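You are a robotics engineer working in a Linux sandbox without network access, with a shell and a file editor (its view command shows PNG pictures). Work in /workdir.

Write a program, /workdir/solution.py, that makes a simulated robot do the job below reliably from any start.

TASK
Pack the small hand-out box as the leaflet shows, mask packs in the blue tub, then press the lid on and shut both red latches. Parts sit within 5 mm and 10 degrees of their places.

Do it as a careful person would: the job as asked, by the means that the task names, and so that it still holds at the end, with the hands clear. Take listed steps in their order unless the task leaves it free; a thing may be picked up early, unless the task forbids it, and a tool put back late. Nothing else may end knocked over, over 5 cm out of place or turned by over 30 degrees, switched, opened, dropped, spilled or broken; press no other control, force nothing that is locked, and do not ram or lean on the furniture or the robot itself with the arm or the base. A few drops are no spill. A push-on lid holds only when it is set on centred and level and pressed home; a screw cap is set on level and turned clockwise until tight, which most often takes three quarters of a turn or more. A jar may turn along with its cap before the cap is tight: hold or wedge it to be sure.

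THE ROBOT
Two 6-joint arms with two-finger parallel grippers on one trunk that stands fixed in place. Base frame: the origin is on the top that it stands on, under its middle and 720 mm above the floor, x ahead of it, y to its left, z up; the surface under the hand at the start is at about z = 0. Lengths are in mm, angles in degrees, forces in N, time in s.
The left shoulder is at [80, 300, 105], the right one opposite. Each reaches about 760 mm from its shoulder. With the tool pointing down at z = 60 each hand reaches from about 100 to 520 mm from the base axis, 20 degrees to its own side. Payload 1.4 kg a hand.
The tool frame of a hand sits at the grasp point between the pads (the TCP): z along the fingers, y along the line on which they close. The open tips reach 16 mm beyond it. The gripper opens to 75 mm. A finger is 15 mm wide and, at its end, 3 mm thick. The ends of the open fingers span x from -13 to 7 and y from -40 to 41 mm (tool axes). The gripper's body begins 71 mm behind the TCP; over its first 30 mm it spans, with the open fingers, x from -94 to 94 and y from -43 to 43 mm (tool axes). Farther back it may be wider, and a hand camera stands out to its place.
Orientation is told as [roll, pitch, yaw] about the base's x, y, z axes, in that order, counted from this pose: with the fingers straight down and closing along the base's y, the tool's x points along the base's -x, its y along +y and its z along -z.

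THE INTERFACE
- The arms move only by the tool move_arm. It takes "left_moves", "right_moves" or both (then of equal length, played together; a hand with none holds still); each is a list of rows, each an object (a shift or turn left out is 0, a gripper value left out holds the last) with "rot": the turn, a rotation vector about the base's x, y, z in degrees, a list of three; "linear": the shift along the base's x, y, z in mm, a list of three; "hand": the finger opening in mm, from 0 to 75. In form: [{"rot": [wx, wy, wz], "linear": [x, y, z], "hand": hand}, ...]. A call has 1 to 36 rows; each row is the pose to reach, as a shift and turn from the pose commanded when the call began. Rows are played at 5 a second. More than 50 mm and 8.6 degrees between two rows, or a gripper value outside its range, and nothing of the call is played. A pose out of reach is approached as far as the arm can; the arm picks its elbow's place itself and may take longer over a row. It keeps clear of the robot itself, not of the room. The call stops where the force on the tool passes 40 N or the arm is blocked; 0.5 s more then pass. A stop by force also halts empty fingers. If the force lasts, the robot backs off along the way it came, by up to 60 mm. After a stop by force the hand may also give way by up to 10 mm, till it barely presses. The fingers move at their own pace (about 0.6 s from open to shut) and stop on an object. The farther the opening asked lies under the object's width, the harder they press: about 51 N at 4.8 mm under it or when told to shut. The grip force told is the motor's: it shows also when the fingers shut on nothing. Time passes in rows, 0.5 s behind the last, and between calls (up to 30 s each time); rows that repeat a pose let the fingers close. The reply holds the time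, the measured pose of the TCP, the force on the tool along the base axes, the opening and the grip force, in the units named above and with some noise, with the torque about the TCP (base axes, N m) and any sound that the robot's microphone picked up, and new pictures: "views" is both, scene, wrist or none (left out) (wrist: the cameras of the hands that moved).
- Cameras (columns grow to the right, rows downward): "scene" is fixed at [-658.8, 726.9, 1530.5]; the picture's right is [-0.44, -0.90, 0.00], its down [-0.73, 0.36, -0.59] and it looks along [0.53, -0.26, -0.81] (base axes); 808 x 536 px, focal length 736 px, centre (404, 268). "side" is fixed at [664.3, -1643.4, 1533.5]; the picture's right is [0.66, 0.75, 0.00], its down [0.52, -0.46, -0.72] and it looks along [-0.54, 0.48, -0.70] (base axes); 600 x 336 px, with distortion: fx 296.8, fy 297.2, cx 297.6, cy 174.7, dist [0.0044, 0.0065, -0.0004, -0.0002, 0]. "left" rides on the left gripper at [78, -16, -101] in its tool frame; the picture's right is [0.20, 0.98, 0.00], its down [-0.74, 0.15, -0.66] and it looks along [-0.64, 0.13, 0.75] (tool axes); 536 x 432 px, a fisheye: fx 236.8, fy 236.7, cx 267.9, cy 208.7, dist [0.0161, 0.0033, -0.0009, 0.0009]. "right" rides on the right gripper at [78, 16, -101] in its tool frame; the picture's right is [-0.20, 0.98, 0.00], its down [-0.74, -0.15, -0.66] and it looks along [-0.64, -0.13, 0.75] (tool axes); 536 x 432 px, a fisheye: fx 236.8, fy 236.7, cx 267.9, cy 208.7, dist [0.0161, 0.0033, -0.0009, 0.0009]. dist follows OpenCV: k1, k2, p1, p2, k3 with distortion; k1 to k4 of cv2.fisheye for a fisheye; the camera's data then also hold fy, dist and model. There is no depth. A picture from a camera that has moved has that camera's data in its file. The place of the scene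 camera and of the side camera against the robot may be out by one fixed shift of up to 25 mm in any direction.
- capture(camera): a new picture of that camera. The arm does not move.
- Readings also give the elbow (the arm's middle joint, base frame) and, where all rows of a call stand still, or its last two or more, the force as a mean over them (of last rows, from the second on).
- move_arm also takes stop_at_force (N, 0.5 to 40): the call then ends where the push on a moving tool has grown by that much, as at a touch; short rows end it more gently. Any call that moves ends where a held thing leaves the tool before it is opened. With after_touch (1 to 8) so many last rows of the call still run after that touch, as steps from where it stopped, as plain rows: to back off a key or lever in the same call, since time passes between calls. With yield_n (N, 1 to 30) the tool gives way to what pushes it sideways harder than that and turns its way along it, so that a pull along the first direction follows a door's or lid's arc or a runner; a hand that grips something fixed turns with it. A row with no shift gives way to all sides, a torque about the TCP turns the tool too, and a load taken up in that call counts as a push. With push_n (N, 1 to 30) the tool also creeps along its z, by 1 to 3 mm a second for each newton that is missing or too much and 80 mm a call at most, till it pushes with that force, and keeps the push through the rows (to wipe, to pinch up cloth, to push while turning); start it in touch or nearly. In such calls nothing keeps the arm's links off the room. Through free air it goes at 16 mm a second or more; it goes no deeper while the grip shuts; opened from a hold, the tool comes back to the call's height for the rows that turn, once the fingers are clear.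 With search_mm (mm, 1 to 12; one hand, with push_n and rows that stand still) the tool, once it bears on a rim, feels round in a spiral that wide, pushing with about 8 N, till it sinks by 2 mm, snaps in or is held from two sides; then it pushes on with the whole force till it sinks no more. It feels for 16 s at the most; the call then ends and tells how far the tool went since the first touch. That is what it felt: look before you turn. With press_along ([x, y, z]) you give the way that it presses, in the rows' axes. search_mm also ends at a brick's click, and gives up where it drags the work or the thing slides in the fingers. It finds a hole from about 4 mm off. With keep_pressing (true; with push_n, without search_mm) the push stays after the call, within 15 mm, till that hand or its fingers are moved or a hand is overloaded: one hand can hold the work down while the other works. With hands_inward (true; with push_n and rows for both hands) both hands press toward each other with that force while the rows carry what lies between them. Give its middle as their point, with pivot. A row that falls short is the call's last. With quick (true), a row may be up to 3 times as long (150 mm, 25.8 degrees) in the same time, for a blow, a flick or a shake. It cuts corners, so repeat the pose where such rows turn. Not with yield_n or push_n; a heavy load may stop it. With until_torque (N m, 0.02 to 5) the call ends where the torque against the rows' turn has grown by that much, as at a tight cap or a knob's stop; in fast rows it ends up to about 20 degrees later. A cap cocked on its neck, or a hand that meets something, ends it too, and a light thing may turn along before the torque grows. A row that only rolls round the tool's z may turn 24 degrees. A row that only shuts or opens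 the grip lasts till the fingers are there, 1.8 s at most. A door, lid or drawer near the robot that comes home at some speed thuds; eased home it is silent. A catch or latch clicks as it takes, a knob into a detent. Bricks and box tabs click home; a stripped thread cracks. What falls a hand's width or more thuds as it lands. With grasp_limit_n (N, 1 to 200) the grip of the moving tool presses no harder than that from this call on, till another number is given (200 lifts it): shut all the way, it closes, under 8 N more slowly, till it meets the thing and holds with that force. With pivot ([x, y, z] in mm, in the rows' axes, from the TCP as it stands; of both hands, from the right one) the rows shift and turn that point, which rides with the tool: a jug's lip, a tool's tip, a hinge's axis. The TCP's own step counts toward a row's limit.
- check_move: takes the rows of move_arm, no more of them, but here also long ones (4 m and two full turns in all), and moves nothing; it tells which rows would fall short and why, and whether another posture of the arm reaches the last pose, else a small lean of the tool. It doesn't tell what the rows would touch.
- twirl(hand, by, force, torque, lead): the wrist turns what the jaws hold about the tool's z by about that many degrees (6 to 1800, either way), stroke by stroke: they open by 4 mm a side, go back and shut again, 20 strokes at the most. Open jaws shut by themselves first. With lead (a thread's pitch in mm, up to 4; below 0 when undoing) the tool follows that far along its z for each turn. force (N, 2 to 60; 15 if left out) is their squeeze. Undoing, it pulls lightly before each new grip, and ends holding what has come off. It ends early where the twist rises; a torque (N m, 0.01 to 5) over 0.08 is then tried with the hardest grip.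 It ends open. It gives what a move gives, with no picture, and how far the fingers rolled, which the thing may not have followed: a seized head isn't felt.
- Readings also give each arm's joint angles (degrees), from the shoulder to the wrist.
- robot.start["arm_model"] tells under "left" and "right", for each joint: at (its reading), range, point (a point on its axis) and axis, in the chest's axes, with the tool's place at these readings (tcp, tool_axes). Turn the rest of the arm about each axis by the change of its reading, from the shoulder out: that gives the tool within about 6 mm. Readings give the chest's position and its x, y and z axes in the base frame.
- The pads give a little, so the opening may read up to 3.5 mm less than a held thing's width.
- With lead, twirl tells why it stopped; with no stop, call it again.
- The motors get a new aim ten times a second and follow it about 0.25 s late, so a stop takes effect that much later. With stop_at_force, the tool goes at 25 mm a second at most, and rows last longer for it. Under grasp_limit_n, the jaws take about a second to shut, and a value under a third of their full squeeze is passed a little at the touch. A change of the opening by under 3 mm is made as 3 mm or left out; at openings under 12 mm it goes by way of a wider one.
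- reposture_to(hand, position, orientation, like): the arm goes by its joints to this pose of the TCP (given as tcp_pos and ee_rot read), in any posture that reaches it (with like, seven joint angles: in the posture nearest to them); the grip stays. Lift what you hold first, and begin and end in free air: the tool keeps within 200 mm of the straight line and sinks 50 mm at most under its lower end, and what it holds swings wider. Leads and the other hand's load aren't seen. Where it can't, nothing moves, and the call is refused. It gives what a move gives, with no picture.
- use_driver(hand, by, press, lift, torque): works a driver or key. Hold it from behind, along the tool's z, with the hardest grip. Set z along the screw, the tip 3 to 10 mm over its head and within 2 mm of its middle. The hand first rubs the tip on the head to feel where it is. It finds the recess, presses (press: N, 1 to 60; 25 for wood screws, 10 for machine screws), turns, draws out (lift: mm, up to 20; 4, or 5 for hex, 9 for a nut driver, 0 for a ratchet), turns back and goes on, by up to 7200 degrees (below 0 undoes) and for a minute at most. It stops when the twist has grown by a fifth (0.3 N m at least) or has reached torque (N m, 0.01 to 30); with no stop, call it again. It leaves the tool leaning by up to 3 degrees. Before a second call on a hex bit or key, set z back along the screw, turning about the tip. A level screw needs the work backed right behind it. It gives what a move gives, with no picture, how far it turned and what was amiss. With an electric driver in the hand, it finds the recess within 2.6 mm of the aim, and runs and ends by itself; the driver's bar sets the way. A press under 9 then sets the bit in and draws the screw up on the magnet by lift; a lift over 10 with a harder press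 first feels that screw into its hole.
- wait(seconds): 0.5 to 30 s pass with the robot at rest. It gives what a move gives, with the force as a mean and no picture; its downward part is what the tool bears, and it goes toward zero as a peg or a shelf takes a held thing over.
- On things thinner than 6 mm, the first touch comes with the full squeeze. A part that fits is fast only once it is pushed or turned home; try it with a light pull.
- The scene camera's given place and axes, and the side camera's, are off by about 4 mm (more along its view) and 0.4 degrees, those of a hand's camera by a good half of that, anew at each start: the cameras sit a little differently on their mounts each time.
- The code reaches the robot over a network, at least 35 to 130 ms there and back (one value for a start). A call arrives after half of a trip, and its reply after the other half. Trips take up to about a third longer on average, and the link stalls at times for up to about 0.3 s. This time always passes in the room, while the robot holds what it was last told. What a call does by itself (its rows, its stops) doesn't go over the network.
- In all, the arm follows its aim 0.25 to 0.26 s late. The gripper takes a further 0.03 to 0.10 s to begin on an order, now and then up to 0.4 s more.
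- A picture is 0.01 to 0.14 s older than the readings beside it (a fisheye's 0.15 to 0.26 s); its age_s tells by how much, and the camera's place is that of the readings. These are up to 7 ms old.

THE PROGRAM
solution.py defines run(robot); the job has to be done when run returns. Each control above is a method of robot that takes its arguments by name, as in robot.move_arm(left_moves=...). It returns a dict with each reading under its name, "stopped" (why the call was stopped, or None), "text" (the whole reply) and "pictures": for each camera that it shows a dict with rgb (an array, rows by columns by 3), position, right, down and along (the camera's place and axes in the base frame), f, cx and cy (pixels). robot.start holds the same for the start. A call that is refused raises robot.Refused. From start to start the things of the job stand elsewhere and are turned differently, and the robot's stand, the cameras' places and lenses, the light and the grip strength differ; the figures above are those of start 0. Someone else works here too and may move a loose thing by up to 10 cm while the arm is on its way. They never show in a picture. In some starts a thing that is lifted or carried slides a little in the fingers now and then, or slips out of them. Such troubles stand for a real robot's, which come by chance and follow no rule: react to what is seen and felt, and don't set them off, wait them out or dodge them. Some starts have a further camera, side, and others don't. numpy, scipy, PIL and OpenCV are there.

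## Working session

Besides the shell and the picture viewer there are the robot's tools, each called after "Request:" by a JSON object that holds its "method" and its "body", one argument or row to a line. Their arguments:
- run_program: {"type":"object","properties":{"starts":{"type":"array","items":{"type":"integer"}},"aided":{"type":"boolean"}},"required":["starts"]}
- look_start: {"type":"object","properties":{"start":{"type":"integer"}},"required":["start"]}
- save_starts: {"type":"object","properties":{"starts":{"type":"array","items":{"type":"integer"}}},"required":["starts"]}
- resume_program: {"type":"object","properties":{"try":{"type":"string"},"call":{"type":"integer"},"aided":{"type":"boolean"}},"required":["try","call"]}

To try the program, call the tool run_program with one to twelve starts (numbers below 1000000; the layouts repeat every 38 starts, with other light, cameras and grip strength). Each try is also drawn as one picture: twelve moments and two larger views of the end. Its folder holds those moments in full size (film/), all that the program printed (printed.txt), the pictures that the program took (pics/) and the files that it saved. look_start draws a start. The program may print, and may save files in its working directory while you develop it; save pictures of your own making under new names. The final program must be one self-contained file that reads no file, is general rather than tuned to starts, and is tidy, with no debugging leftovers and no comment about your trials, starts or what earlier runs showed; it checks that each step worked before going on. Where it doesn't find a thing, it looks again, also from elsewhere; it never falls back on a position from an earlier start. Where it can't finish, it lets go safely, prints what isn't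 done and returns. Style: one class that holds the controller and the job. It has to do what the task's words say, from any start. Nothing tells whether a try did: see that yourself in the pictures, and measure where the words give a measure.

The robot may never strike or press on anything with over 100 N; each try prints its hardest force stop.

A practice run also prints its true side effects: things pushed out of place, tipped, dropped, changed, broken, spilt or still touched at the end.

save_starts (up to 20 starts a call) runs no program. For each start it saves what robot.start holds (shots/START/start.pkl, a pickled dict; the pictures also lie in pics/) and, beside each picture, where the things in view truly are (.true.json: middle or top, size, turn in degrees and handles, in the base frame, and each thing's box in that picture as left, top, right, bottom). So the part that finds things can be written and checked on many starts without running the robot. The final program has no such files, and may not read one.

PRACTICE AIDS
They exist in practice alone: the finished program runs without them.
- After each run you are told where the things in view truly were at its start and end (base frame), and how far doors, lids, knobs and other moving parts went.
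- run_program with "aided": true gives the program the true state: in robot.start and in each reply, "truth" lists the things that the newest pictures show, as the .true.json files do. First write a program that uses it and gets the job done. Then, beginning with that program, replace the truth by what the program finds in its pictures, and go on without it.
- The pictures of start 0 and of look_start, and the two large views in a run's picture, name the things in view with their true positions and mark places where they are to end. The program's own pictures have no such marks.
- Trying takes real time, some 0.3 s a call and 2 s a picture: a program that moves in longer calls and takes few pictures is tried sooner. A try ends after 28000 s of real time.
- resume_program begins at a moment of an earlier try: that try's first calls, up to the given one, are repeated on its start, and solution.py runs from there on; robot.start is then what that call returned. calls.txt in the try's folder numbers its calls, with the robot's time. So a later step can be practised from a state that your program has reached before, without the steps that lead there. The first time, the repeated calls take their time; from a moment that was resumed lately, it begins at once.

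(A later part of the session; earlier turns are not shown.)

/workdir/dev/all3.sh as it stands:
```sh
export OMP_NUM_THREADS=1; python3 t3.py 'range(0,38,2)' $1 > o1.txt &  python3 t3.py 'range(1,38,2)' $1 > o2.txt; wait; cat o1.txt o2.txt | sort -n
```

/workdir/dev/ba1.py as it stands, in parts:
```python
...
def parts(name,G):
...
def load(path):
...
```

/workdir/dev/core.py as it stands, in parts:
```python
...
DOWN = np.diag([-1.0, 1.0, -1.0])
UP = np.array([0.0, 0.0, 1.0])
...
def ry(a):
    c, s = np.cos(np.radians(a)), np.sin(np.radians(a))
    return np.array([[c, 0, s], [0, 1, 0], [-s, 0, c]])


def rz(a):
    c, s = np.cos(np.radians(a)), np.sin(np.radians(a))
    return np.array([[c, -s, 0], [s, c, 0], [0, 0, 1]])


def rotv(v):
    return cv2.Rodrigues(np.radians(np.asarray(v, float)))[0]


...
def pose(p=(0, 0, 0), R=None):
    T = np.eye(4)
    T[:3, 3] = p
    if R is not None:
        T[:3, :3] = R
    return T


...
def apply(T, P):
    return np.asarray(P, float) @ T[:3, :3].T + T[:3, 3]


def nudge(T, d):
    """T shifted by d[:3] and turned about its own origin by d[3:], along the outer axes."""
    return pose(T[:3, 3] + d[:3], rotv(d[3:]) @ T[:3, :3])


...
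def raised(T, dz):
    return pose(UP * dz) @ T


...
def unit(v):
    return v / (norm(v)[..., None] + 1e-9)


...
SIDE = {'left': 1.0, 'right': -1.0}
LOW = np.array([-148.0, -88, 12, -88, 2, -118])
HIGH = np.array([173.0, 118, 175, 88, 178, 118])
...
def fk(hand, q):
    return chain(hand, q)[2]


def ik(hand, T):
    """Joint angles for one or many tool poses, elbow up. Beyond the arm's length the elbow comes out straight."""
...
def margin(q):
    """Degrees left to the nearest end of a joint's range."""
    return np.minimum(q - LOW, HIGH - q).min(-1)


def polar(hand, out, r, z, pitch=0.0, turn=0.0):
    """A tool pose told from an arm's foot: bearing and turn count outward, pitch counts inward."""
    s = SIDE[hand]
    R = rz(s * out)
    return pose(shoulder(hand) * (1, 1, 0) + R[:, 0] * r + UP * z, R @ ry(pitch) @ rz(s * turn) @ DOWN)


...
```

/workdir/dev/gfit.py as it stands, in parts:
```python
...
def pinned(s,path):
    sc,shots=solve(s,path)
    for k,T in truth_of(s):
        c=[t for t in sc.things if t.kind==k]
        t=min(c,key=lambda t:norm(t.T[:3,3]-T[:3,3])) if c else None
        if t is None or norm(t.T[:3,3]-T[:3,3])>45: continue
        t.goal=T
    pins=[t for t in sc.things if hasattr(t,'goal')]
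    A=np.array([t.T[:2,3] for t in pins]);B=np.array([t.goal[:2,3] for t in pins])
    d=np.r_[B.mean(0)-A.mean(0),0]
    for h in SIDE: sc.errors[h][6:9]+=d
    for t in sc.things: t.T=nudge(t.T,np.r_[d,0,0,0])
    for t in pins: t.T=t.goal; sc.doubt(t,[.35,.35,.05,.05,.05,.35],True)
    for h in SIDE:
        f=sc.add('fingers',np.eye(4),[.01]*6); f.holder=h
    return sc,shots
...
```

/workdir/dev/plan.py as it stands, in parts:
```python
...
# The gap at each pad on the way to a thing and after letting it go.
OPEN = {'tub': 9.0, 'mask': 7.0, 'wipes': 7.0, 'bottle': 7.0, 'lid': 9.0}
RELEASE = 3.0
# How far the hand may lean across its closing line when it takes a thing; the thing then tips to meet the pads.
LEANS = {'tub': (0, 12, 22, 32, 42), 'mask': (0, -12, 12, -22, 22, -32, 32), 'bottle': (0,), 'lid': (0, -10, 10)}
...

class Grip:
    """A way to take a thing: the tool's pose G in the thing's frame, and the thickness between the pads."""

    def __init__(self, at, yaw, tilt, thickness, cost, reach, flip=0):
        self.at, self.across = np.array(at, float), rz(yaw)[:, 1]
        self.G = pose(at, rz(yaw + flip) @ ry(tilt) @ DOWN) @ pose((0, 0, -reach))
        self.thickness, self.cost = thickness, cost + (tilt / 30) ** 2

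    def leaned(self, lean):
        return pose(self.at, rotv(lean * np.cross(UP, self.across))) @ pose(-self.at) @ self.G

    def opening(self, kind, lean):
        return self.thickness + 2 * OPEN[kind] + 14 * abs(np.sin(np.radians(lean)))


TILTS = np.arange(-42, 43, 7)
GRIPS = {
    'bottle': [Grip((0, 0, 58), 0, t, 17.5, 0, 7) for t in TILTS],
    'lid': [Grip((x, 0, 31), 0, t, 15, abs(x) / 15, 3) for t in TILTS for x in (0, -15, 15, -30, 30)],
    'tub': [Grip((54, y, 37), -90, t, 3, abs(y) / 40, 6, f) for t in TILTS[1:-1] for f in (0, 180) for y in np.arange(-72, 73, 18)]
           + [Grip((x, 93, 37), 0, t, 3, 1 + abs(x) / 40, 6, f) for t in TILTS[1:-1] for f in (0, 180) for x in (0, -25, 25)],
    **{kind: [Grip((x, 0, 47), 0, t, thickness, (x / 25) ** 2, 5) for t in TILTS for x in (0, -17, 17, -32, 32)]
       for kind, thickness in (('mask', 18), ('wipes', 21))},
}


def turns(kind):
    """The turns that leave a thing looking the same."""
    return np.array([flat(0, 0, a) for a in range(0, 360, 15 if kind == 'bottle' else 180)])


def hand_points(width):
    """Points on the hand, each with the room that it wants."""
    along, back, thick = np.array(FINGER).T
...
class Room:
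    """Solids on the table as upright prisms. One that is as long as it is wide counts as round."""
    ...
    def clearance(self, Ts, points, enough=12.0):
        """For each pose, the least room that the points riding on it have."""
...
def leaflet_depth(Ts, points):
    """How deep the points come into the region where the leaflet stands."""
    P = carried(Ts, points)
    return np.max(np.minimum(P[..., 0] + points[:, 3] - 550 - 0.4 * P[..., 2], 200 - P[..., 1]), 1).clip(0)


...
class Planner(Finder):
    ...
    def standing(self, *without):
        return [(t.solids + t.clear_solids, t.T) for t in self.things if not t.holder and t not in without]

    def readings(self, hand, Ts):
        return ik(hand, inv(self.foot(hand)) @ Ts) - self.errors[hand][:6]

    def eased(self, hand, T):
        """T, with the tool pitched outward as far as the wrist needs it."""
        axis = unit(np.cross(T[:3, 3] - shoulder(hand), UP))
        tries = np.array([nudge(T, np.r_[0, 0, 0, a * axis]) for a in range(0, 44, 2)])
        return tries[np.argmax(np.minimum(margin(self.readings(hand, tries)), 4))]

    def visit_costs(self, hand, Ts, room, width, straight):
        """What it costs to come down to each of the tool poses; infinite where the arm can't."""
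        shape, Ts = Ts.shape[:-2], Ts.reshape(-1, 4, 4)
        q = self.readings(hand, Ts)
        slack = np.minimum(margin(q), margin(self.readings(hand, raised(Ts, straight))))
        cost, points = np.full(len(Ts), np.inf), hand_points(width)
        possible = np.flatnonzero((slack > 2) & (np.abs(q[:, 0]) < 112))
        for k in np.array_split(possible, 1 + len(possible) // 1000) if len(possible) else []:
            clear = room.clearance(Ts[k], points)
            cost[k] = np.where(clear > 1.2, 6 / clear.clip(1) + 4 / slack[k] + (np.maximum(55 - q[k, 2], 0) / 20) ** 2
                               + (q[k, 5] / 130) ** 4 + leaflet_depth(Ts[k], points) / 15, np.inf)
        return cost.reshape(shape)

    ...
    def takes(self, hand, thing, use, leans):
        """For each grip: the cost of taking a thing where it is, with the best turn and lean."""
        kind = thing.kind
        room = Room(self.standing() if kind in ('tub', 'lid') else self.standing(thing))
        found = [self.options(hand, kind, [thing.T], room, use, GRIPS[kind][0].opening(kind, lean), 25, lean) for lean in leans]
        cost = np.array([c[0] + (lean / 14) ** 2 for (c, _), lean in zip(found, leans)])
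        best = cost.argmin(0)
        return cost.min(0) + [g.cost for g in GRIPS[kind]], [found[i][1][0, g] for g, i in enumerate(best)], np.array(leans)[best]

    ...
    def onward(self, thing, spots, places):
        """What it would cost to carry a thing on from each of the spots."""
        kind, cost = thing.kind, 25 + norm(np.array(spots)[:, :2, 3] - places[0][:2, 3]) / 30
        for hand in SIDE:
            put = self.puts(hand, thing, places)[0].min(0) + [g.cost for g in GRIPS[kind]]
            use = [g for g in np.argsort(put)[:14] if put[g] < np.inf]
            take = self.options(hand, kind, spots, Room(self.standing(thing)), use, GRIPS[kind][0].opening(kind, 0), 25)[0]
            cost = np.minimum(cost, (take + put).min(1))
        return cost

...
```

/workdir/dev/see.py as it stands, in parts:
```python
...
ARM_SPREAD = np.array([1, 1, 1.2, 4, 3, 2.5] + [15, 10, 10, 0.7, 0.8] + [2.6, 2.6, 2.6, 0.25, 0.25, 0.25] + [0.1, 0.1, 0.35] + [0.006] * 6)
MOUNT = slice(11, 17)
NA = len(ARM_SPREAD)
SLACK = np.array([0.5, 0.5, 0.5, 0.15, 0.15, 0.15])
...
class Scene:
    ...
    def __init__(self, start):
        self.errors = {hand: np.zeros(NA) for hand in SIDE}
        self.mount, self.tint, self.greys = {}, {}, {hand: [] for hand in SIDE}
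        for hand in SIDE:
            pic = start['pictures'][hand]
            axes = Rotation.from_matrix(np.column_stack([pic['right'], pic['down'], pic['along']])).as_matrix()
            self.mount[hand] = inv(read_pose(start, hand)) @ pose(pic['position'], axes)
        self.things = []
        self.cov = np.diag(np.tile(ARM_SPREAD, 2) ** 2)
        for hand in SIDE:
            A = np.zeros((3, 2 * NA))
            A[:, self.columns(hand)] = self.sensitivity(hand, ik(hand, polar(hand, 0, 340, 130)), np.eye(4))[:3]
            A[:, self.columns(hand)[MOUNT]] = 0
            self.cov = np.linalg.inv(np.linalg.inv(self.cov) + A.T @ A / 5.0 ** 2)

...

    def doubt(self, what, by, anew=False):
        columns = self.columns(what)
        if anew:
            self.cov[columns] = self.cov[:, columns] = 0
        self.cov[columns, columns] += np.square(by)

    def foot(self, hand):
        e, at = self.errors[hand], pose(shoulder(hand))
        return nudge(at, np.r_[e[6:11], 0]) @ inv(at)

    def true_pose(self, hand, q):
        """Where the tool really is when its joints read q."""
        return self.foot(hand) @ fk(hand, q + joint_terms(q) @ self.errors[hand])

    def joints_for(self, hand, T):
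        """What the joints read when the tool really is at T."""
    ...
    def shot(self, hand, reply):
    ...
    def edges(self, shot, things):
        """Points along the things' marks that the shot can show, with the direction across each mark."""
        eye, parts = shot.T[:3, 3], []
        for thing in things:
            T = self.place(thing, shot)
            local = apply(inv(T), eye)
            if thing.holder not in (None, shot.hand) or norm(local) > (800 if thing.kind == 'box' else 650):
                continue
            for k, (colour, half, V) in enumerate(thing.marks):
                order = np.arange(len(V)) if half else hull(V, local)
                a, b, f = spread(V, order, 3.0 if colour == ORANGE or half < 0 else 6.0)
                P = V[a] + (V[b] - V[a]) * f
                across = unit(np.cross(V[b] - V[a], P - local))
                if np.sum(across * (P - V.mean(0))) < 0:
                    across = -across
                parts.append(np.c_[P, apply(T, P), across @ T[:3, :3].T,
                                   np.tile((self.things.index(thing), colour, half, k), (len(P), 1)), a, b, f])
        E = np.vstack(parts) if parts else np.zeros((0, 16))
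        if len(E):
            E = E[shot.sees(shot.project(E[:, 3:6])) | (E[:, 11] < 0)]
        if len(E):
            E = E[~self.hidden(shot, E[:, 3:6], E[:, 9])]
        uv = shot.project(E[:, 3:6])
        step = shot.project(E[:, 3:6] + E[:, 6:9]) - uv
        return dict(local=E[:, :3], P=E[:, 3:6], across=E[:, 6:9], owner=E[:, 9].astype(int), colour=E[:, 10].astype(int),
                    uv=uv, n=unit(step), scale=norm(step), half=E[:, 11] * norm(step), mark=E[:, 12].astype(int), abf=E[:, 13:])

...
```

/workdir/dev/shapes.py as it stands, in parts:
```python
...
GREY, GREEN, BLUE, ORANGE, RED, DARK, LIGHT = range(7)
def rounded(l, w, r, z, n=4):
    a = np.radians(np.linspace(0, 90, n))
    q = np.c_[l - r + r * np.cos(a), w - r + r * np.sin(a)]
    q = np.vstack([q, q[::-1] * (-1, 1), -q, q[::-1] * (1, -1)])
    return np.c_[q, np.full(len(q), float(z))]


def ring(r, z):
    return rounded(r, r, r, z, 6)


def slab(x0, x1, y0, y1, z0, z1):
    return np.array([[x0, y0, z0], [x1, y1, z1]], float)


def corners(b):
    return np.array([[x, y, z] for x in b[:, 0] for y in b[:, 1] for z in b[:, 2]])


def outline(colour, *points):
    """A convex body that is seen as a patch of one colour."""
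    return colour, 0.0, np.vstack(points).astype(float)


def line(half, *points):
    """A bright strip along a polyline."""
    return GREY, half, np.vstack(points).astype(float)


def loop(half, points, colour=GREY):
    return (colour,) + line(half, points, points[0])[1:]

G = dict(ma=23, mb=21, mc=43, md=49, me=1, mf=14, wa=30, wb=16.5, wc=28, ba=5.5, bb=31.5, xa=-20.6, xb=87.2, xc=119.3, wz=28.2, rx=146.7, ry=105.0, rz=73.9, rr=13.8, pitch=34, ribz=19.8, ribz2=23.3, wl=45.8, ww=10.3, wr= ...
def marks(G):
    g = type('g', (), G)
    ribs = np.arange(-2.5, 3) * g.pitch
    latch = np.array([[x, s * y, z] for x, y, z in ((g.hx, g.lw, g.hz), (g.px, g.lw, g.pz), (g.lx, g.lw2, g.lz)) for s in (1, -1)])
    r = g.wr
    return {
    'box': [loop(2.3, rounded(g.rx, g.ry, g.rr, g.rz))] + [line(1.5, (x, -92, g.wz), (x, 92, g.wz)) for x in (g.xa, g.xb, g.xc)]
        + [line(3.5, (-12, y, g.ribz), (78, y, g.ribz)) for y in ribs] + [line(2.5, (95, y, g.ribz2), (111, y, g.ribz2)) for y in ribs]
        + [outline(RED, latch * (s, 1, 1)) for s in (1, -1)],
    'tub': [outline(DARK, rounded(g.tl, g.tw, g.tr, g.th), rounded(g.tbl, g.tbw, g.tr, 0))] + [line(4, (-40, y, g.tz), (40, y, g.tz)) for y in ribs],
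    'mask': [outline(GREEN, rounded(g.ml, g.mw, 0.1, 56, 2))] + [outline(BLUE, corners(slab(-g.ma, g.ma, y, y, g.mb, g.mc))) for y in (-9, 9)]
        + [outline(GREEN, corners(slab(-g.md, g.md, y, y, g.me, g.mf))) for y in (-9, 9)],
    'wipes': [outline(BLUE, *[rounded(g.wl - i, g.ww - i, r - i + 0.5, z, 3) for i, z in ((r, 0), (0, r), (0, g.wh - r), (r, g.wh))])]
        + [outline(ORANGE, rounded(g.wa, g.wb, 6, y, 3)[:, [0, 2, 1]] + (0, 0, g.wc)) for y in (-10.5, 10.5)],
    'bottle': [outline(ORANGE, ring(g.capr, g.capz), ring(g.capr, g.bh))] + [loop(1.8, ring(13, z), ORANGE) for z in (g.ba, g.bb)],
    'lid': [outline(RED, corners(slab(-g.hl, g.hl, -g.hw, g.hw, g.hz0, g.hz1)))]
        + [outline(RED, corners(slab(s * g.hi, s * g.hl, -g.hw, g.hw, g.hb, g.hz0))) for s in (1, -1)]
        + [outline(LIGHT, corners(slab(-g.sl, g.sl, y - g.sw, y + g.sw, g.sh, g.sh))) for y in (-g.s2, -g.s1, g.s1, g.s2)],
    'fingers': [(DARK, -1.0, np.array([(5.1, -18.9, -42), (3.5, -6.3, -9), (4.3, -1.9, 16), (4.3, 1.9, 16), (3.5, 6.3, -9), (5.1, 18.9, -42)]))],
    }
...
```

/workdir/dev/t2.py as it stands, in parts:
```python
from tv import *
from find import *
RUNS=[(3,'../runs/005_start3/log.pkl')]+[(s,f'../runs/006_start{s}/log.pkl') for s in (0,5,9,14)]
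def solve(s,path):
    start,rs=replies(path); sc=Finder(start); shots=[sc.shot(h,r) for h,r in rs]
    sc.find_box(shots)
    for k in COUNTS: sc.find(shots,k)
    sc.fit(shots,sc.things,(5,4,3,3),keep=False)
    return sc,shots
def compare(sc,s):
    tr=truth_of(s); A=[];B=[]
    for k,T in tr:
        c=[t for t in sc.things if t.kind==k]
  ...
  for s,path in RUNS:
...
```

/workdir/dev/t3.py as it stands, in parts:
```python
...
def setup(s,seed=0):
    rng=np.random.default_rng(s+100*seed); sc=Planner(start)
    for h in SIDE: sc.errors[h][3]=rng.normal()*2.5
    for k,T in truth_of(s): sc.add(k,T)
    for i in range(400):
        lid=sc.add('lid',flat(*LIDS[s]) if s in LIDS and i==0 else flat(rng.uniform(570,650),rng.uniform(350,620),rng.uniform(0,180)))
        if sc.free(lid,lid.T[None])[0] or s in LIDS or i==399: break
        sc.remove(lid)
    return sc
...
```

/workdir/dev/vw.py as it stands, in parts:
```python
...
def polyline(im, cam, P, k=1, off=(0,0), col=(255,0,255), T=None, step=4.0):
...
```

View /workdir/v/a.png

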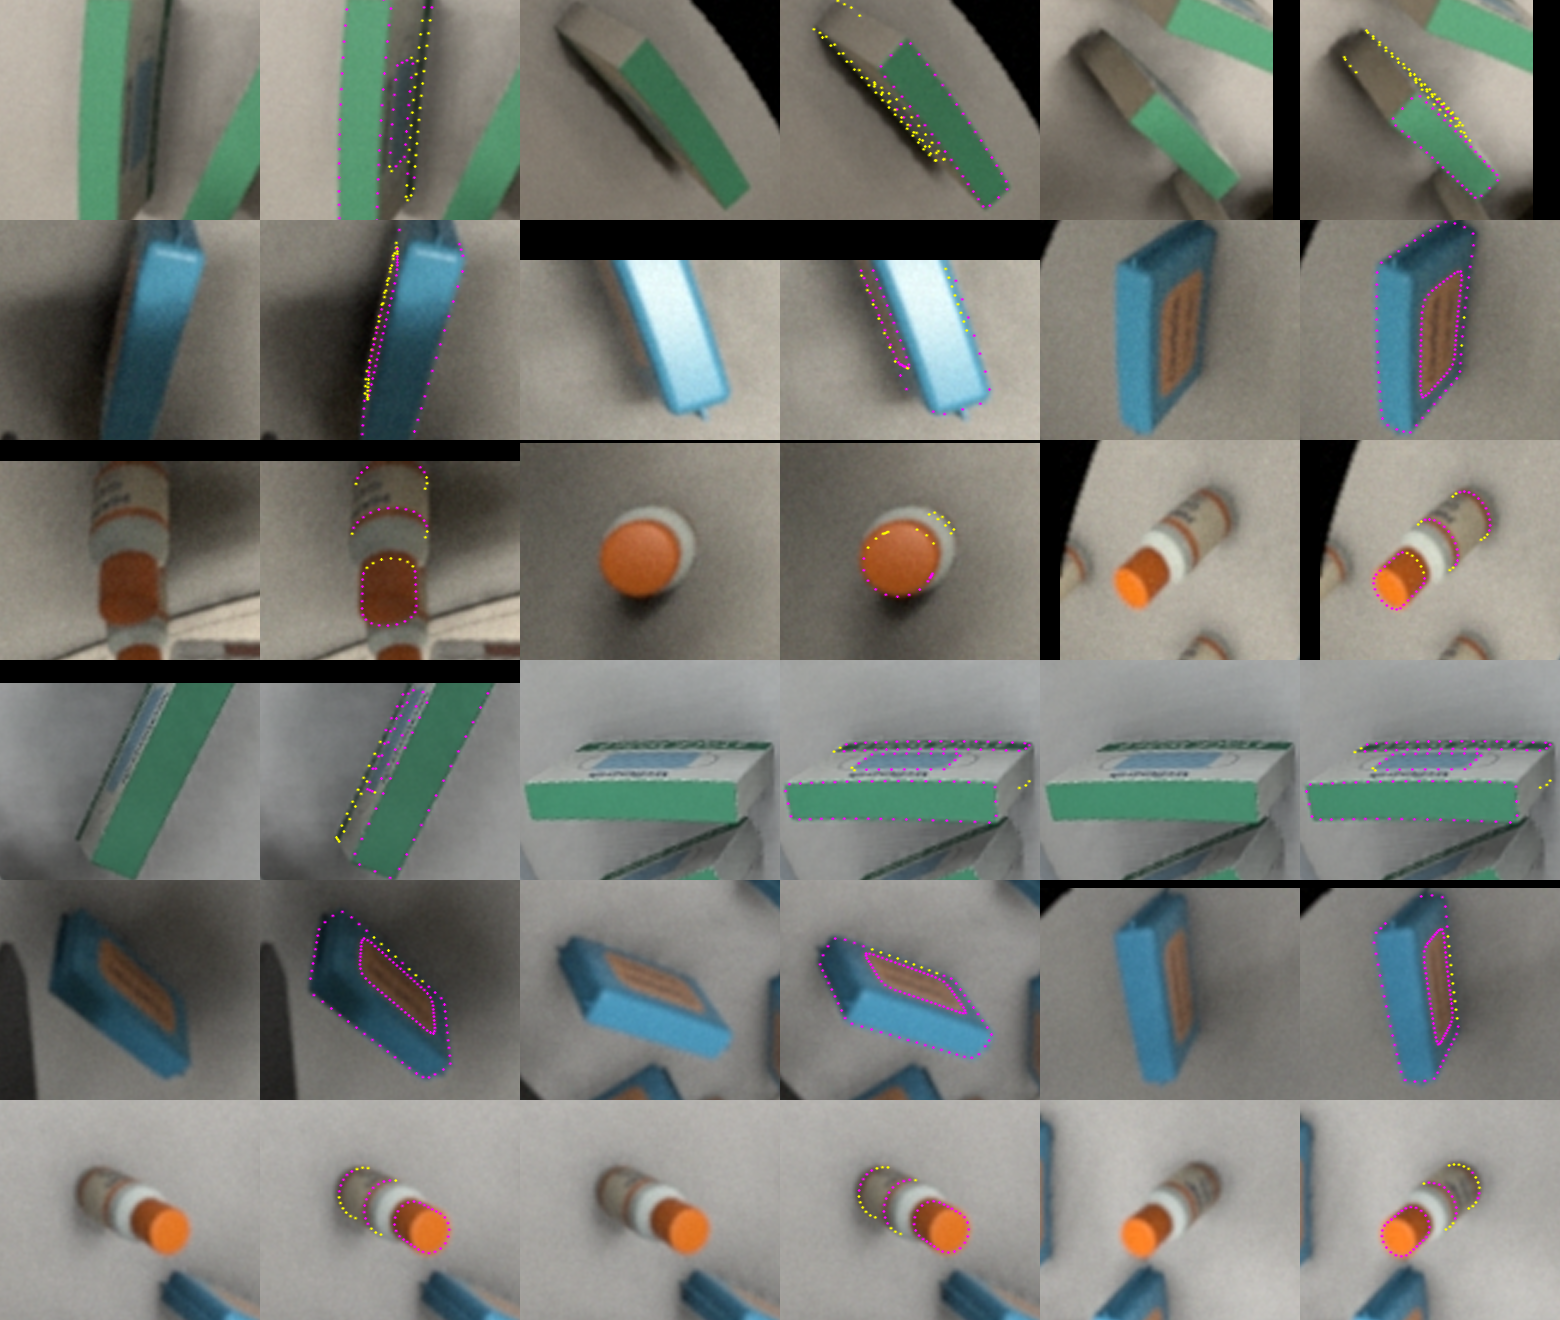

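```bash
cd /workdir/dev; python3 - <<'E'
import re
s=open('shapes.py').read()
s=s.replace('''def outline(colour, *points):
    """A convex body that is seen as a patch of one colour."""
    return colour, 0.0, np.vstack(points).astype(float)


def line(half, *points):
    """A bright strip along a polyline."""
    return GREY, half, np.vstack(points).astype(float)


def loop(half, points, colour=GREY):
    return (colour,) + line(half, points, points[0])[1:]
''','''# A mark is a colour, a half width, points and, for print on a side, the axes along which that side faces outward.

def outline(colour, *points, facing=None):
    """A convex body that is seen as a patch of one colour."""
    return colour, 0.0, np.vstack(points).astype(float), facing


def line(half, *points, colour=GREY, facing=None):
    """A bright strip along a polyline."""
    return colour, half, np.vstack(points).astype(float), facing

''')
s=s.replace("loop(2.3, rounded(g.rx, g.ry, g.rr, g.rz))","line(2.3, rounded(g.rx, g.ry, g.rr, g.rz), (g.rx, g.ry - g.rr, g.rz))")
s=s.replace("corners(slab(-g.ma, g.ma, y, y, g.mb, g.mc)))","corners(slab(-g.ma, g.ma, y, y, g.mb, g.mc)), facing=(0, 1, 0))")
s=s.replace("corners(slab(-g.md, g.md, y, y, g.me, g.mf)))","corners(slab(-g.md, g.md, y, y, g.me, g.mf)), facing=(0, 1, 0))")
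s=s.replace("+ (0, 0, g.wc))","+ (0, 0, g.wc), facing=(0, 1, 0))")
s=s.replace("loop(1.8, ring(13, z), ORANGE)","line(1.8, ring(g.br, z), (g.br, 0, z), colour=ORANGE, facing=(1, 1, 0))")
s=s.replace("(5.1, 18.9, -42)]))","(5.1, 18.9, -42)]), None)")
s=s.replace("G = dict(","G = dict(br=13, ")
open('shapes.py','w').write(s)
s=open('see.py').read()
s=s.replace("for k, (colour, half, V) in enumerate(thing.marks):","for k, (colour, half, V, facing) in enumerate(thing.marks):")
s=s.replace("""                parts.append(np.c_[P, apply(T, P), across @ T[:3, :3].T,
                                   np.tile((self.things.index(thing), colour, half, k), (len(P), 1)), a, b, f])
""","""                part = np.c_[P, apply(T, P), across @ T[:3, :3].T,
                             np.tile((self.things.index(thing), colour, half, k), (len(P), 1)), a, b, f]
                parts.append(part[np.sum(unit(P * facing) * unit(local - P), 1) > 0.36] if facing else part)
""")
s=s.replace("""            for k, (colour, half, V, facing) in enumerate(thing.marks):
""","""            for k, (colour, half, V, facing) in enumerate(thing.marks):
                if half < 0 and shot.width > 1:
                    continue
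""")
open('see.py','w').write(s)
s=open('gfit.py').read()
s=re.sub(r"names='.*'\.split","names='br ma mb mc md me mf wa wb wc ba bb wl ww wr wh capr capz bh mw ml'.split",s)
open('gfit.py','w').write(s)
E
export OMP_NUM_THREADS=2; time python3 gfit.py 2>&1 | cut -c1-600
```

```text
br 13->13.1, ma 23->22.7, mb 21->20.2, mc 43->41.9, md 49->48.6, me 1->1.8, mf 14->14.5, wa 30->30.2, wb 16.5->16.7, wc 28->28.6, ba 5.5->9.9, bb 31.5->34.0, wl 45.8->45.7, ww 10.3->10.0, wr 4.2->4.0, wh 57->57.5, capr 8.7->8.7, capz 50.8->50.5, bh 65.7->65.4, mw 8.5->8.5, ml 49.6->49.6
{'box': np.float64(0.83), 'tub': np.float64(0.95), 'mask': np.float64(0.7), 'wipes': np.float64(0.91), 'bottle': np.float64(0.82), 'lid': np.float64(0.86), 'fingers': np.float64(0.0)}
   [-0.4   0.56  0.93  3.48 -0.27  0.17 18.15 -0.32 -4.46  0.02 -0.84 -1.07  1.29  0.51 -0.16 -0.11  0.    0.03  0.27  0.02] [ 0.27  0.11 -0.22 -1.14  1.09 -0.35]
   [ -0.98   0.89   1.02  -4.25  -2.85  -0.3  -12.2   -2.35   3.05  -0.26  -0.82   0.96   1.77  -2.11  -0.16  -0.34   0.     0.    -0.16   0.32] [ 0.4   0.52  0.05  0.5  -0.02 -0.56]
{'box': np.float64(0.93), 'tub': np.float64(0.99), 'mask': np.float64(0.76), 'wipes': np.float64(0.81), 'bottle': np.float64(0.85), 'lid': np.float64(0.88), 'fingers': np.float64(0.97)}
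   [ 0.02  0.62 -1.14  0.72 -0.04  2.28  0.14  2.98 -4.41  0.36 -0.76 -2.61  1.02 -1.02 -0.2  -0.11 -0.98 -0.04  0.06  0.34] [-0.47 -0.24  1.48 -0.25  0.71 -0.2 ]
   [ 0.64 -0.15 -0.85  1.33  2.02  0.06  1.43  1.07 -3.84 -0.25 -0.21 -4.29 -3.44  2.11 -0.18 -0.43  0.11 -0.06  0.    0.19] [-0.55 -0.13  0.3  -0.08  0.43 -0.08]
{'box': np.float64(0.87), 'tub': np.float64(0.98), 'mask': np.float64(0.75), 'wipes': np.float64(0.89), 'bottle': np.float64(0.81), 'lid': np.float64(0.73), 'fingers': np.float64(0.94)}
   [ 0.33  0.32 -0.88 -0.03  1.55  0.61 -3.18  0.15 -0.11  0.69 -0.62  1.92 -0.02 -4.53 -0.19 -0.16 -0.94 -0.03  0.06  0.61] [-0.48 -0.26  1.95 -0.23  0.5  -0.09]
   [ 0.09  0.1  -0.52 -0.92 -0.07 -2.43 -6.03 -0.   -1.45 -0.21 -0.56 -3.48  3.46  2.79  0.   -0.17  0.28 -0.06  0.01  0.32] [-0.51 -0.09  0.57 -0.15  0.62 -0.1 ]
{'box': np.float64(0.89), 'tub': np.float64(0.98), 'mask': np.float64(0.75), 'wipes': np.float64(0.71), 'bottle': np.float64(0.69), 'lid': np.float64(0.8), 'fingers': np.float64(0.95)}
   [-0.12  0.29 -0.41 -1.35 -0.03 -2.69 -7.19 -1.32 -0.52  0.5  -0.52 -2.25 -0.17 -3.44 -0.08  0.06 -0.65  0.02  0.03  0.31] [-0.21 -0.06  0.86 -0.29  0.64 -0.12]
   [-0.05  0.11 -0.65  0.26 -0.42  1.1  -1.41 -2.18 -2.51 -0.3  -0.55 -3.9   0.03 -0.12 -0.42 -0.26  0.4  -0.05  0.    0.31] [-0.5  -0.13  0.52 -0.08 -0.02 -0.07]
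{'box': np.float64(0.9), 'tub': np.float64(0.91), 'mask': np.float64(0.77), 'wipes': np.float64(0.87), 'bottle': np.float64(0.83), 'lid': np.float64(0.88), 'fingers': np.float64(0.95)}
   [-0.13  0.84 -0.71  2.66  0.75 -4.15  7.41 -4.34 -4.18  0.03 -1.21 -1.4   1.97 -1.19  0.02  0.1  -0.72 -0.07  0.03  0.35] [-0.75 -0.05  0.73 -0.42  0.82 -0.01]
   [ 0.82  0.84 -0.57 -1.02  3.27 -0.85 -6.4   3.4  -3.09  0.2  -1.11  2.44  1.28 -4.26 -0.12 -0.46  0.29 -0.03  0.02  0.2 ] [-0.39 -0.22  0.42 -0.19  0.53 -0.11]
real	2m8.767s
user	3m35.393s
sys	0m3.056s
```

```bash
cd /workdir/dev; python3 - <<'E'
import re,pickle
G=pickle.load(open('G.pkl','rb'))
s=open('shapes.py').read()
s=re.sub(r"G = dict\(.*\)\n","G = dict("+", ".join(f"{k}={round(v,1)}" for k,v in G.items())+")\n",s)
open('shapes.py','w').write(s)
s=open('see.py').read()
s=s.replace("""MOUNT = slice(11, 17)
""","""ARM_MEAN = np.array([0, 0.4, -0.6, 0, 0, 0] + [0, 0, -2, 0, -0.7] + [0, 0, 0, -0.1, -0.2, 0] + [-0.03, 0.03, 0.3]
                    + [-0.004, -0.001, 0.006, -0.002, 0.005, -0.001])
# What changes in them from one posture to the next.
ARM_DRIFT = np.array([0.06, 0.06, 0.08, 0.15, 0.15, 0.15] + [0.4, 0.4, 0.3] + [0] * 17)
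MOUNT = slice(11, 17)
""")
s=s.replace("self.errors = {hand: np.zeros(NA) for hand in SIDE}","self.errors = {hand: ARM_MEAN for hand in SIDE}")
s=s.replace('''    def doubt(self, what, by, anew=False):
        columns = self.columns(what)
        if anew:
            self.cov[columns] = self.cov[:, columns] = 0
        self.cov[columns, columns] += np.square(by)
''','''    def doubt(self, what, by, anew=False):
        columns = self.columns(what)
        if anew:
            self.cov[columns] = self.cov[:, columns] = 0
        self.cov[columns, columns] += np.square(by)

    def loosen(self, things, by, about):
        """Allows that the things have moved as one, by a shift and a turn about a point."""
        A = np.zeros((len(self.cov), 6))
        for thing in things:
            columns = self.columns(thing)
            A[columns] = np.eye(6)
            A[columns[:3], 3:] = np.radians(np.cross(np.eye(3), thing.T[:3, 3] - about)).T
        self.cov = self.cov + (A * np.square(by)) @ A.T
''')
open('see.py','w').write(s)
s=open('find.py').read()
s=re.sub(r"(        print\('box'.*)\n",r"\1  #D\n",s)
s=re.sub(r"(        print\(kind, .*)\n",r"\1  #D\n",s)
open('find.py','w').write(s)
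s=open('t2.py').read()
open('t2.py','w').write(s)
E
sed -i "s/for h in SIDE: sc.errors\[h\]\[3\]=rng.normal()\*2.5/for h in SIDE: sc.errors[h]=sc.errors[h]+np.eye(NA)[3]*rng.normal()*2.5/" t3.py
sed -i "s/for h in SIDE: sc.errors\[h\]\[6:9\]+=d/for h in SIDE: sc.errors[h]=sc.errors[h]+np.r_[np.zeros(6),d,np.zeros(NA-9)]/" gfit.py
export OMP_NUM_THREADS=2; time python3 t2.py 2>&1 | cut -c1-150
```

```text
box [0.44, 0.81]
tub [(0.61, 0.94), (0.42, 0.14), (0.4, 0.13), (0.27, 0.17), (0.28, 0.15)]
lid [(0.56, 0.85), (0.4, 0.7), (0.41, 0.21)]
mask [(0.89, 0.84), (0.89, 0.68), (0.76, 0.69), (0.87, 0.55), (0.8, 0.5), (0.63, 0.64), (0.61, 0.55), (0.61, 0.45), (0.57, 0.4), (0.58, 0.32), (0.49, 
wipes [(0.8, 0.99), (0.78, 0.97), (0.65, 0.91), (0.45, 0.92), (0.47, 0.62), (0.54, 0.43), (0.53, 0.41), (0.53, 0.39), (0.51, 0.41), (0.33, 0.57), (0.3
bottle [(0.86, 0.86), (0.88, 0.84), (0.83, 0.87), (0.79, 0.74), (0.56, 0.88)]
3 15.1
  shift [3.4  0.03] turn -0.49 res [0.5 0.2 0.5 0.3 1.  1.  0.8 0.8 0.9 1.  0.9 1.9 0.2 1.5 1.1 1.2]
box [0.03, 0.1, 0.94, 0.5]
tub [(0.78, 0.99), (0.52, 0.57), (0.47, 0.6), (0.24, 0.13), (0.23, 0.09)]
lid [(0.81, 0.87), (0.66, 0.72), (0.56, 0.73), (0.44, 0.55)]
mask [(0.85, 0.96), (0.91, 0.73), (0.9, 0.61), (0.57, 0.82), (0.66, 0.7), (0.55, 0.7), (0.61, 0.41), (0.63, 0.38), (0.59, 0.38), (0.59, 0.37), (0.46, 
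wipes [(0.75, 0.91), (0.72, 0.91), (0.69, 0.82), (0.73, 0.76), (0.71, 0.58), (0.52, 0.47), (0.51, 0.45), (0.47, 0.47), (0.54, 0.39), (0.51, 0.41), (0.
bottle [(0.77, 0.82), (0.77, 0.83), (0.75, 0.84), (0.6, 0.89), (0.55, 0.89), (0.21, 0.61)]
0 11.8
  MISSED mask [181. 653.]
  shift [0.63 0.7 ] turn -0.31 res [0.1 0.6 0.9 0.6 0.4 1.1 0.7 0.6 1.2 0.3 0.3 0.4 0.2 0.5 0.4]
box [0.9, 0.49]
tub [(0.71, 0.98), (0.46, 0.25), (0.44, 0.25), (0.33, 0.17), (0.31, 0.18)]
lid [(0.76, 0.73), (0.52, 0.6), (0.5, 0.59)]
mask [(0.79, 0.84), (0.78, 0.76), (0.88, 0.67), (0.76, 0.72), (0.86, 0.61), (0.54, 0.56), (0.54, 0.54), (0.58, 0.43), (0.5, 0.5), (0.5, 0.45), (0.56, 
wipes [(0.88, 0.93), (0.89, 0.88), (0.83, 0.89), (0.86, 0.79), (0.62, 0.98), (0.62, 0.45), (0.6, 0.4), (0.64, 0.34), (0.59, 0.38), (0.56, 0.39), (0.6,
bottle [(0.89, 0.78), (0.78, 0.84), (0.76, 0.81), (0.72, 0.83), (0.63, 0.82), (0.16, 0.81)]
5 10.2
  shift [2.5  1.97] turn -0.15 res [0.4 1.7 1.1 1.1 1.6 0.7 0.3 0.9 1.  1.8 2.5 0.6 1.2 2.3 1.2 1.6]
box [0.53, 0.91]
tub [(0.73, 0.99), (0.45, 0.59), (0.47, 0.53), (0.24, 0.19), (0.23, 0.12)]
lid [(0.83, 0.91), (0.67, 0.8), (0.64, 0.74), (0.39, 0.67)]
mask [(0.92, 0.91), (0.92, 0.86), (0.96, 0.74), (0.94, 0.74), (0.83, 0.75), (0.65, 0.56), (0.62, 0.57), (0.62, 0.52), (0.64, 0.44), (0.64, 0.43), (0.5
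wipes [(0.91, 0.88), (0.87, 0.92), (0.8, 0.94), (0.91, 0.81), (0.54, 0.93), (0.65, 0.44), (0.63, 0.44), (0.67, 0.39), (0.54, 0.45), (0.67, 0.3), (0.56
bottle [(0.85, 0.84), (0.85, 0.81), (0.84, 0.81), (0.88, 0.76), (0.76, 0.86)]
9 12.0
  shift [10.54 -1.66] turn 0.11 res [0.6 0.9 2.8 0.7 0.1 0.4 1.4 0.2 0.5 1.3 1.6 1.1 0.8 0.5 1.8 1.8]
box [0.53, 0.92]
tub [(0.76, 0.87), (0.41, 0.41), (0.24, 0.19), (0.27, 0.05)]
lid [(0.76, 0.88), (0.53, 0.73), (0.51, 0.67), (0.33, 0.19)]
mask [(0.93, 0.75), (0.88, 0.78), (0.6, 0.79), (0.58, 0.53), (0.6, 0.49), (0.61, 0.46), (0.61, 0.42), (0.4, 0.55), (0.4, 0.44), (0.31, 0.39), (0.18, 0
wipes [(0.89, 0.94), (0.91, 0.92), (0.83, 0.96), (0.84, 0.86), (0.88, 0.8), (0.62, 0.47), (0.64, 0.42), (0.61, 0.41), (0.58, 0.44), (0.59, 0.42), (0.6
bottle [(0.86, 0.85), (0.9, 0.79), (0.85, 0.83), (0.87, 0.8), (0.85, 0.76)]
14 9.6
  MISSED mask [200. 795.]
  MISSED mask [145. 683.]
  shift [ 3.87 -0.68] turn 0.03 res [0.7 0.8 0.9 0.3 0.4 0.7 0.6 0.5 0.6 0.9 0.5 0.7 2.9 0.6]
real	0m59.682s
user	1m27.670s
sys	0m2.220s
```

```bash
cd /workdir; df -h . | tail -1; ls runs/007_start3/pics | head; ls runs/006_start0/pics | head -20; head -5 runs/007_start3/calls.txt | cut -c1-250; du -sh runs/*; python3 - <<'E'
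import pickle
log=pickle.load(open('/workdir/runs/007_start3/log.pkl','rb'))
r=[e for e in log if e['tag']=='touch5'][0]['r']; print({k:v for k,v in r.items() if k!='pictures'})
r=[e for e in log if e['tag']=='p0'][0]['r']; print({k:v for k,v in r['pictures']['left'].items() if k!='rgb'}); print(r['text'][-400:])
E
```

```text
/dev/vda        252G  2.0G   80G   3% /
000_left.json
000_left.png
000_right.json
000_right.png
000_scene.json
000_scene.png
000_side.json
000_side.png
003_left.json
003_left.png
000_left.json
000_left.png
000_right.json
000_right.png
000_scene.json
000_scene.png
000_side.json
000_side.png
002_left.json
002_left.png
004_left.json
004_left.png
005_left.json
005_left.png
006_left.json
006_left.png
008_left.json
008_left.png
009_left.json
009_left.png
1 2.2 s move_arm
2 4.8 s move_arm
3 7.1 s move_arm
4 10.7 s move_arm
5 11.6 s move_arm
1.5M	runs/003_start3
7.0M	runs/004_start3
38M	runs/005_start3
25M	runs/006_start0
24M	runs/006_start14
24M	runs/006_start5
30M	runs/006_start9
14M	runs/007_start3
{'stopped': "stopped in row 7 (left hand): the force on the tool changed by as much as was asked; the commanded pose now lies on the row's line, as far along as the tool got", 'text': "t: 112.1\nleft_tcp_pos: [167.4, 488.6, 18.1]\nleft_ee_rot: [0.5, 0.4, 59.8]\nleft_ft_force: [-1.9, -1.6, 1.8]\nleft_torque: [0.01, -0.03, 0.03]\nleft_width: 0.0\nleft_gripper_force: 39.1\nleft_joint angles: [-59.9, 3.5, 0.0, 126.3, 50.6, 90.5, -0.2]\nleft_elbow: [78.0, 331.0, 369.0]\nright_tcp_pos: [247.9, -167.5, 170.1]\nright_ee_rot: [0.4, 0.2, -64.5]\nright_ft_force: [-1.1, 0.5, -0.5]\nright_torque: [0.0, -0.01, -0.01]\nright_width: 30.5\nright_gripper_force: 0.2\nright_joint angles: [24.0, -9.4, 0.0, 102.9, 86.1, 89.8, 88.6]\nright_elbow: [39.1, -308.9, 365.2]\nleft joints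 allow a turn about the tool's z of: [120.0, -120.0]\nchest position: [0.1, -0.2, 105.0]\nchest axes: [[1.0, 0.0, 0.0], [0.0, 1.0, 0.0], [0.0, 0.0, 1.0]]\nhead pan, tilt: [-7.3, 51.4]\nstopped in row 7 (left hand): the force on the tool changed by as much as was asked; the commanded pose now lies on the row's line, as far along as the tool got", 't': 112.1, 'left_tcp_pos': [167.4, 488.6, 18.1], 'left_ee_rot': [0.5, 0.4, 59.8], 'left_ft_force': [-1.9, -1.6, 1.8], 'left_torque': [0.01, -0.03, 0.03], 'left_width': 0.0, 'left_gripper_force': 39.1, 'left_joint angles': [-59.9, 3.5, 0.0, 126.3, 50.6, 90.5, -0.2], 'left_elbow': [78.0, 331.0, 369.0], 'right_tcp_pos': [247.9, -167.5, 170.1], 'right_ee_rot': [0.4, 0.2, -64.5], 'right_ft_force': [-1.1, 0.5, -0.5], 'right_torque': [0.0, -0.01, -0.01], 'right_width': 30.5, 'right_gripper_force': 0.2, 'right_joint angles': [24.0, -9.4, 0.0, 102.9, 86.1, 89.8, 88.6], 'right_elbow': [39.1, -308.9, 365.2], "left joints allow a turn about the tool's z of": [120.0, -120.0], 'chest position': [0.1, -0.2, 105.0], 'chest axes': [[1.0, 0.0, 0.0], [0.0, 1.0, 0.0], [0.0, 0.0, 1.0]], 'head pan, tilt': [-7.3, 51.4], 'stopped in row 7 (left hand)': "the force on the tool changed by as much as was asked; the commanded pose now lies on the row's line, as far along as the tool got"}
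{'position': array([132.5, 131.5, 212.1]), 'right': array([ 0.8386,  0.506 , -0.2018]), 'down': array([-0.0912,  0.4956,  0.8638]), 'along': array([ 0.5371, -0.7059,  0.4617]), 'f': 236.8, 'cx': 267.9, 'cy': 208.7, 'fy': 236.7, 'dist': array([ 0.0161,  0.0033, -0.0009,  0.0009]), 'model': 'fisheye', 'age_s': 0.213}

right_mean force: [1.69, 1.63, 0.93]
right_torque: [0.04, 0.02, 0.0]
right_width: 30.5
right_gripper_force: 0.1
right_joint angles: [34.8, 1.5, 0.0, 93.3, 85.2, 89.5, -0.4]
right_elbow: [82.2, -285.1, 369.0]
left joints allow a turn about the tool's z of: [120.0, -120.0]
chest position: [0.1, -0.2, 105.0]
chest axes: [[1.0, 0.0, 0.0], [0.0, 1.0, 0.0], [0.0, 0.0, 1.0]]
head pan, tilt: [-7.3, 51.4]
```

```bash
cd /workdir/dev; python3 - <<'E'
s=open('plan.py').read()
a=s.index("class Grip:"); b=s.index("def turns(kind)")
s=s[:a]+'''class Grip:
    """A way to take a thing: the tool's pose G in the thing's frame, and the thickness between the pads.
    The fingertips pass the point at by depth. A bar, which has no wall below it, is taken less deep when the hand leans."""

    def __init__(self, at, yaw, tilt, thickness, cost, depth, flip=0, bar=False):
        self.at, self.across = np.array(at, float), rz(yaw)[:, 1]
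        self.G = pose(at, rz(yaw + flip) @ ry(tilt) @ DOWN) @ pose((0, 0, depth - TIP))
        self.thickness, self.cost, self.depth, self.bar = thickness, cost + (tilt / 30) ** 2, depth, bar

    def leaning(self, lean):
        return rotv(lean * np.cross(UP, self.across))

    def leaned(self, lean):
        return pose(self.at, self.leaning(lean)) @ pose(-self.at) @ self.G @ pose((0, 0, -self.bar * min(abs(lean) / 4, 5)))

    def opening(self, lean):
        if self.bar:
            return self.thickness + 2 * OPEN
        return (self.thickness + 2 * OPEN + 2 * self.depth * abs(np.sin(np.radians(lean)))) / np.cos(np.radians(lean))


TILTS = np.arange(-42, 43, 7)
GRIPS = {
    'bottle': [Grip((0, 0, 58), 0, t, 17.5, 0, 9.5) for t in TILTS],
    'lid': [Grip((x, 0, 31), 0, t, 15, abs(x) / 15, 13.5, bar=True) for t in TILTS for x in (0, -15, 15, -30, 30)],
    'tub': [Grip((54, y, 37), -90, t, 3, abs(y) / 40, 10.5, f) for t in TILTS[1:-1] for f in (0, 180) for y in np.arange(-72, 73, 18)]
           + [Grip((x, 93, 37), 0, t, 3, 1 + abs(x) / 40, 10.5, f) for t in TILTS[1:-1] for f in (0, 180) for x in (0, -25, 25)],
    **{kind: [Grip((x, 0, 47), 0, t, thickness, (x / 25) ** 2, 11.5) for t in TILTS for x in (0, -17, 17, -32, 32)]
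       for kind, thickness in (('mask', 18), ('wipes', 21))},
}


'''+s[b:]
s=s.replace("""OPEN = {'tub': 9.0, 'mask': 7.0, 'wipes': 7.0, 'bottle': 7.0, 'lid': 9.0}
RELEASE = 3.0
""","""OPEN, RELEASE = 7.0, 3.0
TIP = 16.5
# The height that hand and load keep on their way over the table.
CRUISE = 92.0
""")
s=s.replace("opening(kind, lean)","opening(lean)").replace("opening(kind, 0)","opening(0)")
s=s.replace('''    def visit_costs(''','''    def aloft(self, hand, T, points):
        """T, raised until the points on the hand are clear of all that stands on the table."""
        for _ in range(3):
            lowest = np.min(apply(T, points[:, :3])[:, 2] - points[:, 3])
            T = self.eased(hand, raised(T, max(CRUISE - lowest, 0)))
        return T

    def climb(self, hand, T, points):
        """Poses from T straight up."""
        top = self.aloft(hand, T, points)
        rises = np.linspace(0, top[2, 3] - T[2, 3], 2 + int((top[2, 3] - T[2, 3]) / 15))[1:-1]
        return [T] + [self.eased(hand, raised(T, rise)) for rise in rises] + [top]

    def route(self, hand, start, goal, points):
        """Tool poses from start to goal: up, across and down, drawing the hand in or out where the way asks for it."""
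        up, down = self.climb(hand, start, points), self.climb(hand, goal, points)[::-1]
        a, b = ik(hand, up[-1]), ik(hand, down[0])
        room, found = Room(self.standing()), []
        for k, r in enumerate((None, 380, 300, 220)):
            bend = 0 if r is None else (ik(hand, polar(hand, 0, r, 170, -10)) - (a + b) / 2) * (0, 1, 1, 1, 1, 0)
            shares = np.linspace(0, 1, 3 + int(np.abs(b - a).max() / 6))[1:-1]
            way = np.array([self.aloft(hand, fk(hand, a + (b - a) * f + bend * np.sin(np.pi * f) ** 0.7), points) for f in shares])
            fault = leaflet_depth(way, points).max() + np.max(12 - room.clearance(way, points)) * 4
            found.append((fault + 6 * k, way))
            if fault < 6:
                break
        return up + list(min(found, key=lambda f: f[0])[1]) + down

    def visit_costs(''')
s=s.replace("tries = np.array([nudge(T, np.r_[0, 0, 0, a * axis]) for a in range(0, 44, 2)])\n        return tries[np.argmax(np.minimum(margin(self.readings(hand, tries)), 4))]",
"""tries = np.tile(T, (45, 1, 1))
        tries[:, :3, :3] = Rotation.from_rotvec(np.outer(np.arange(45), axis), degrees=True).as_matrix() @ T[:3, :3]
        return tries[np.argmax(np.minimum(margin(self.readings(hand, tries)), 2))]""")
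open('plan.py','w').write(s)
E
bash all3.sh "0,('lid',)" | cut -c1-80 | sed 's/t: | m: | w: | b: | //' | paste - - - -
```

```text
0 0s l: L4	1 0s l: L4	2 0s l: L3	3 0s l: L4
4 0s l: R8	5 0s l: R8	6 0s l: L3	7 0s l: L7/10
8 0s l: L5/10	9 0s l: R8	10 0s l: L5/10	11 0s l: L4
12 0s l: R8	13 0s l: L3	14 0s l: L7/10	15 0s l: L4
16 0s l: R8	17 0s l: L3	18 0s l: L3	19 0s l: R8
20 0s l: L5/10	21 0s l: L5/10	22 0s l: L4/10	23 0s l: L8
24 0s l: R8	25 0s l: L4/10	26 0s l: L4	27 0s l: L8
28 0s l: L5/10	29 0s l: L3	30 0s l: L4/10	31 0s l: R8
32 0s l: R8	33 0s l: L8	34 0s l: L4/10	35 0s l: L6
36 0s l: R8	37 0s l: L3		
```

```bash
cd /workdir/dev; python3 t3.py '[12,23]' "0,('lid',)"; cat o1.txt | head -3; python3 t4.py | tail -15
```

```text
12 0s t: | m: | w: | b: | l: R8
23 0s t: | m: | w: | b: | l: L8
0 0s t: | m: | w: | b: | l: L4
2 0s t: | m: | w: | b: | l: L3
4 0s t: | m: | w: | b: | l: R8
12 [633.02 493.06] r 604.6713050326845 rel yaw 88.62448749623769
  take [7.64 8.07 8.18 8.18] [-24  12  24  12]
  ends 233
23 [660.18 578.43] r 661.6180746750355 rel yaw 70.02531795361071
  take [7.45 7.82 7.96 8.07] [ 0  0 12 12]
  ends 229
27 [599.38 632.85] r 633.8131788107363 rel yaw 64.70198152152705
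  take [7.07 7.39 7.79 7.94] [ 0  0  0 12]
  ends 222
32 [546.85 677.2 ] r 615.8732772002022 rel yaw 79.7578935190759
  take [8.   8.12 8.12 8.34] [12 12 12 12]
  ends 294
33 [672.46 612.19] r 687.4355812029592 rel yaw 59.726578196438055
  take [7.05 7.38 7.74 7.77] [0 0 0 0]
  ends 246
```

```bash
cd /workdir/dev; sed -i 's/LOW = np.array(\[-148.0, -88, 12,/LOW = np.array([-148.0, -88, 22,/' core.py; bash all3.sh "0,('lid',)" | cut -c1-80 | sed 's/t: | m: | w: | b: | //' | paste - - - -
```

```text
0 0s l: L4	1 0s l: L4	2 0s l: L3	3 0s l: L4
4 1s l: >L7/24 L2	5 1s l: >L9/24 L3	6 0s l: L3	7 0s l: L8/10
8 0s l: L5/10	9 1s l: >L9/24 L2	10 0s l: L5/10	11 0s l: L4
12 1s l: FAIL[[633.0, 493.0]]	13 0s l: L3	14 0s l: L7/10	15 0s l: L4
16 1s l: FAIL[[647.0, 616.0]]	17 0s l: L3	18 0s l: L3	19 2s l: >L9/24 L2
20 0s l: L5/10	21 0s l: L5/10	22 0s l: L4/10	23 1s l: FAIL[[660.0, 578.0]]
24 1s l: >L6/24 L2	25 0s l: L4/10	26 0s l: L4	27 1s l: >L9/24 L2
28 0s l: L5/10	29 0s l: L3	30 0s l: L4/10	31 1s l: >L7/24 L2
32 1s l: FAIL[[547.0, 677.0]]	33 1s l: FAIL[[672.0, 612.0]]	34 0s l: L4/10	35 0s l: L6
36 1s l: >L7/24 L2	37 0s l: L3		
```

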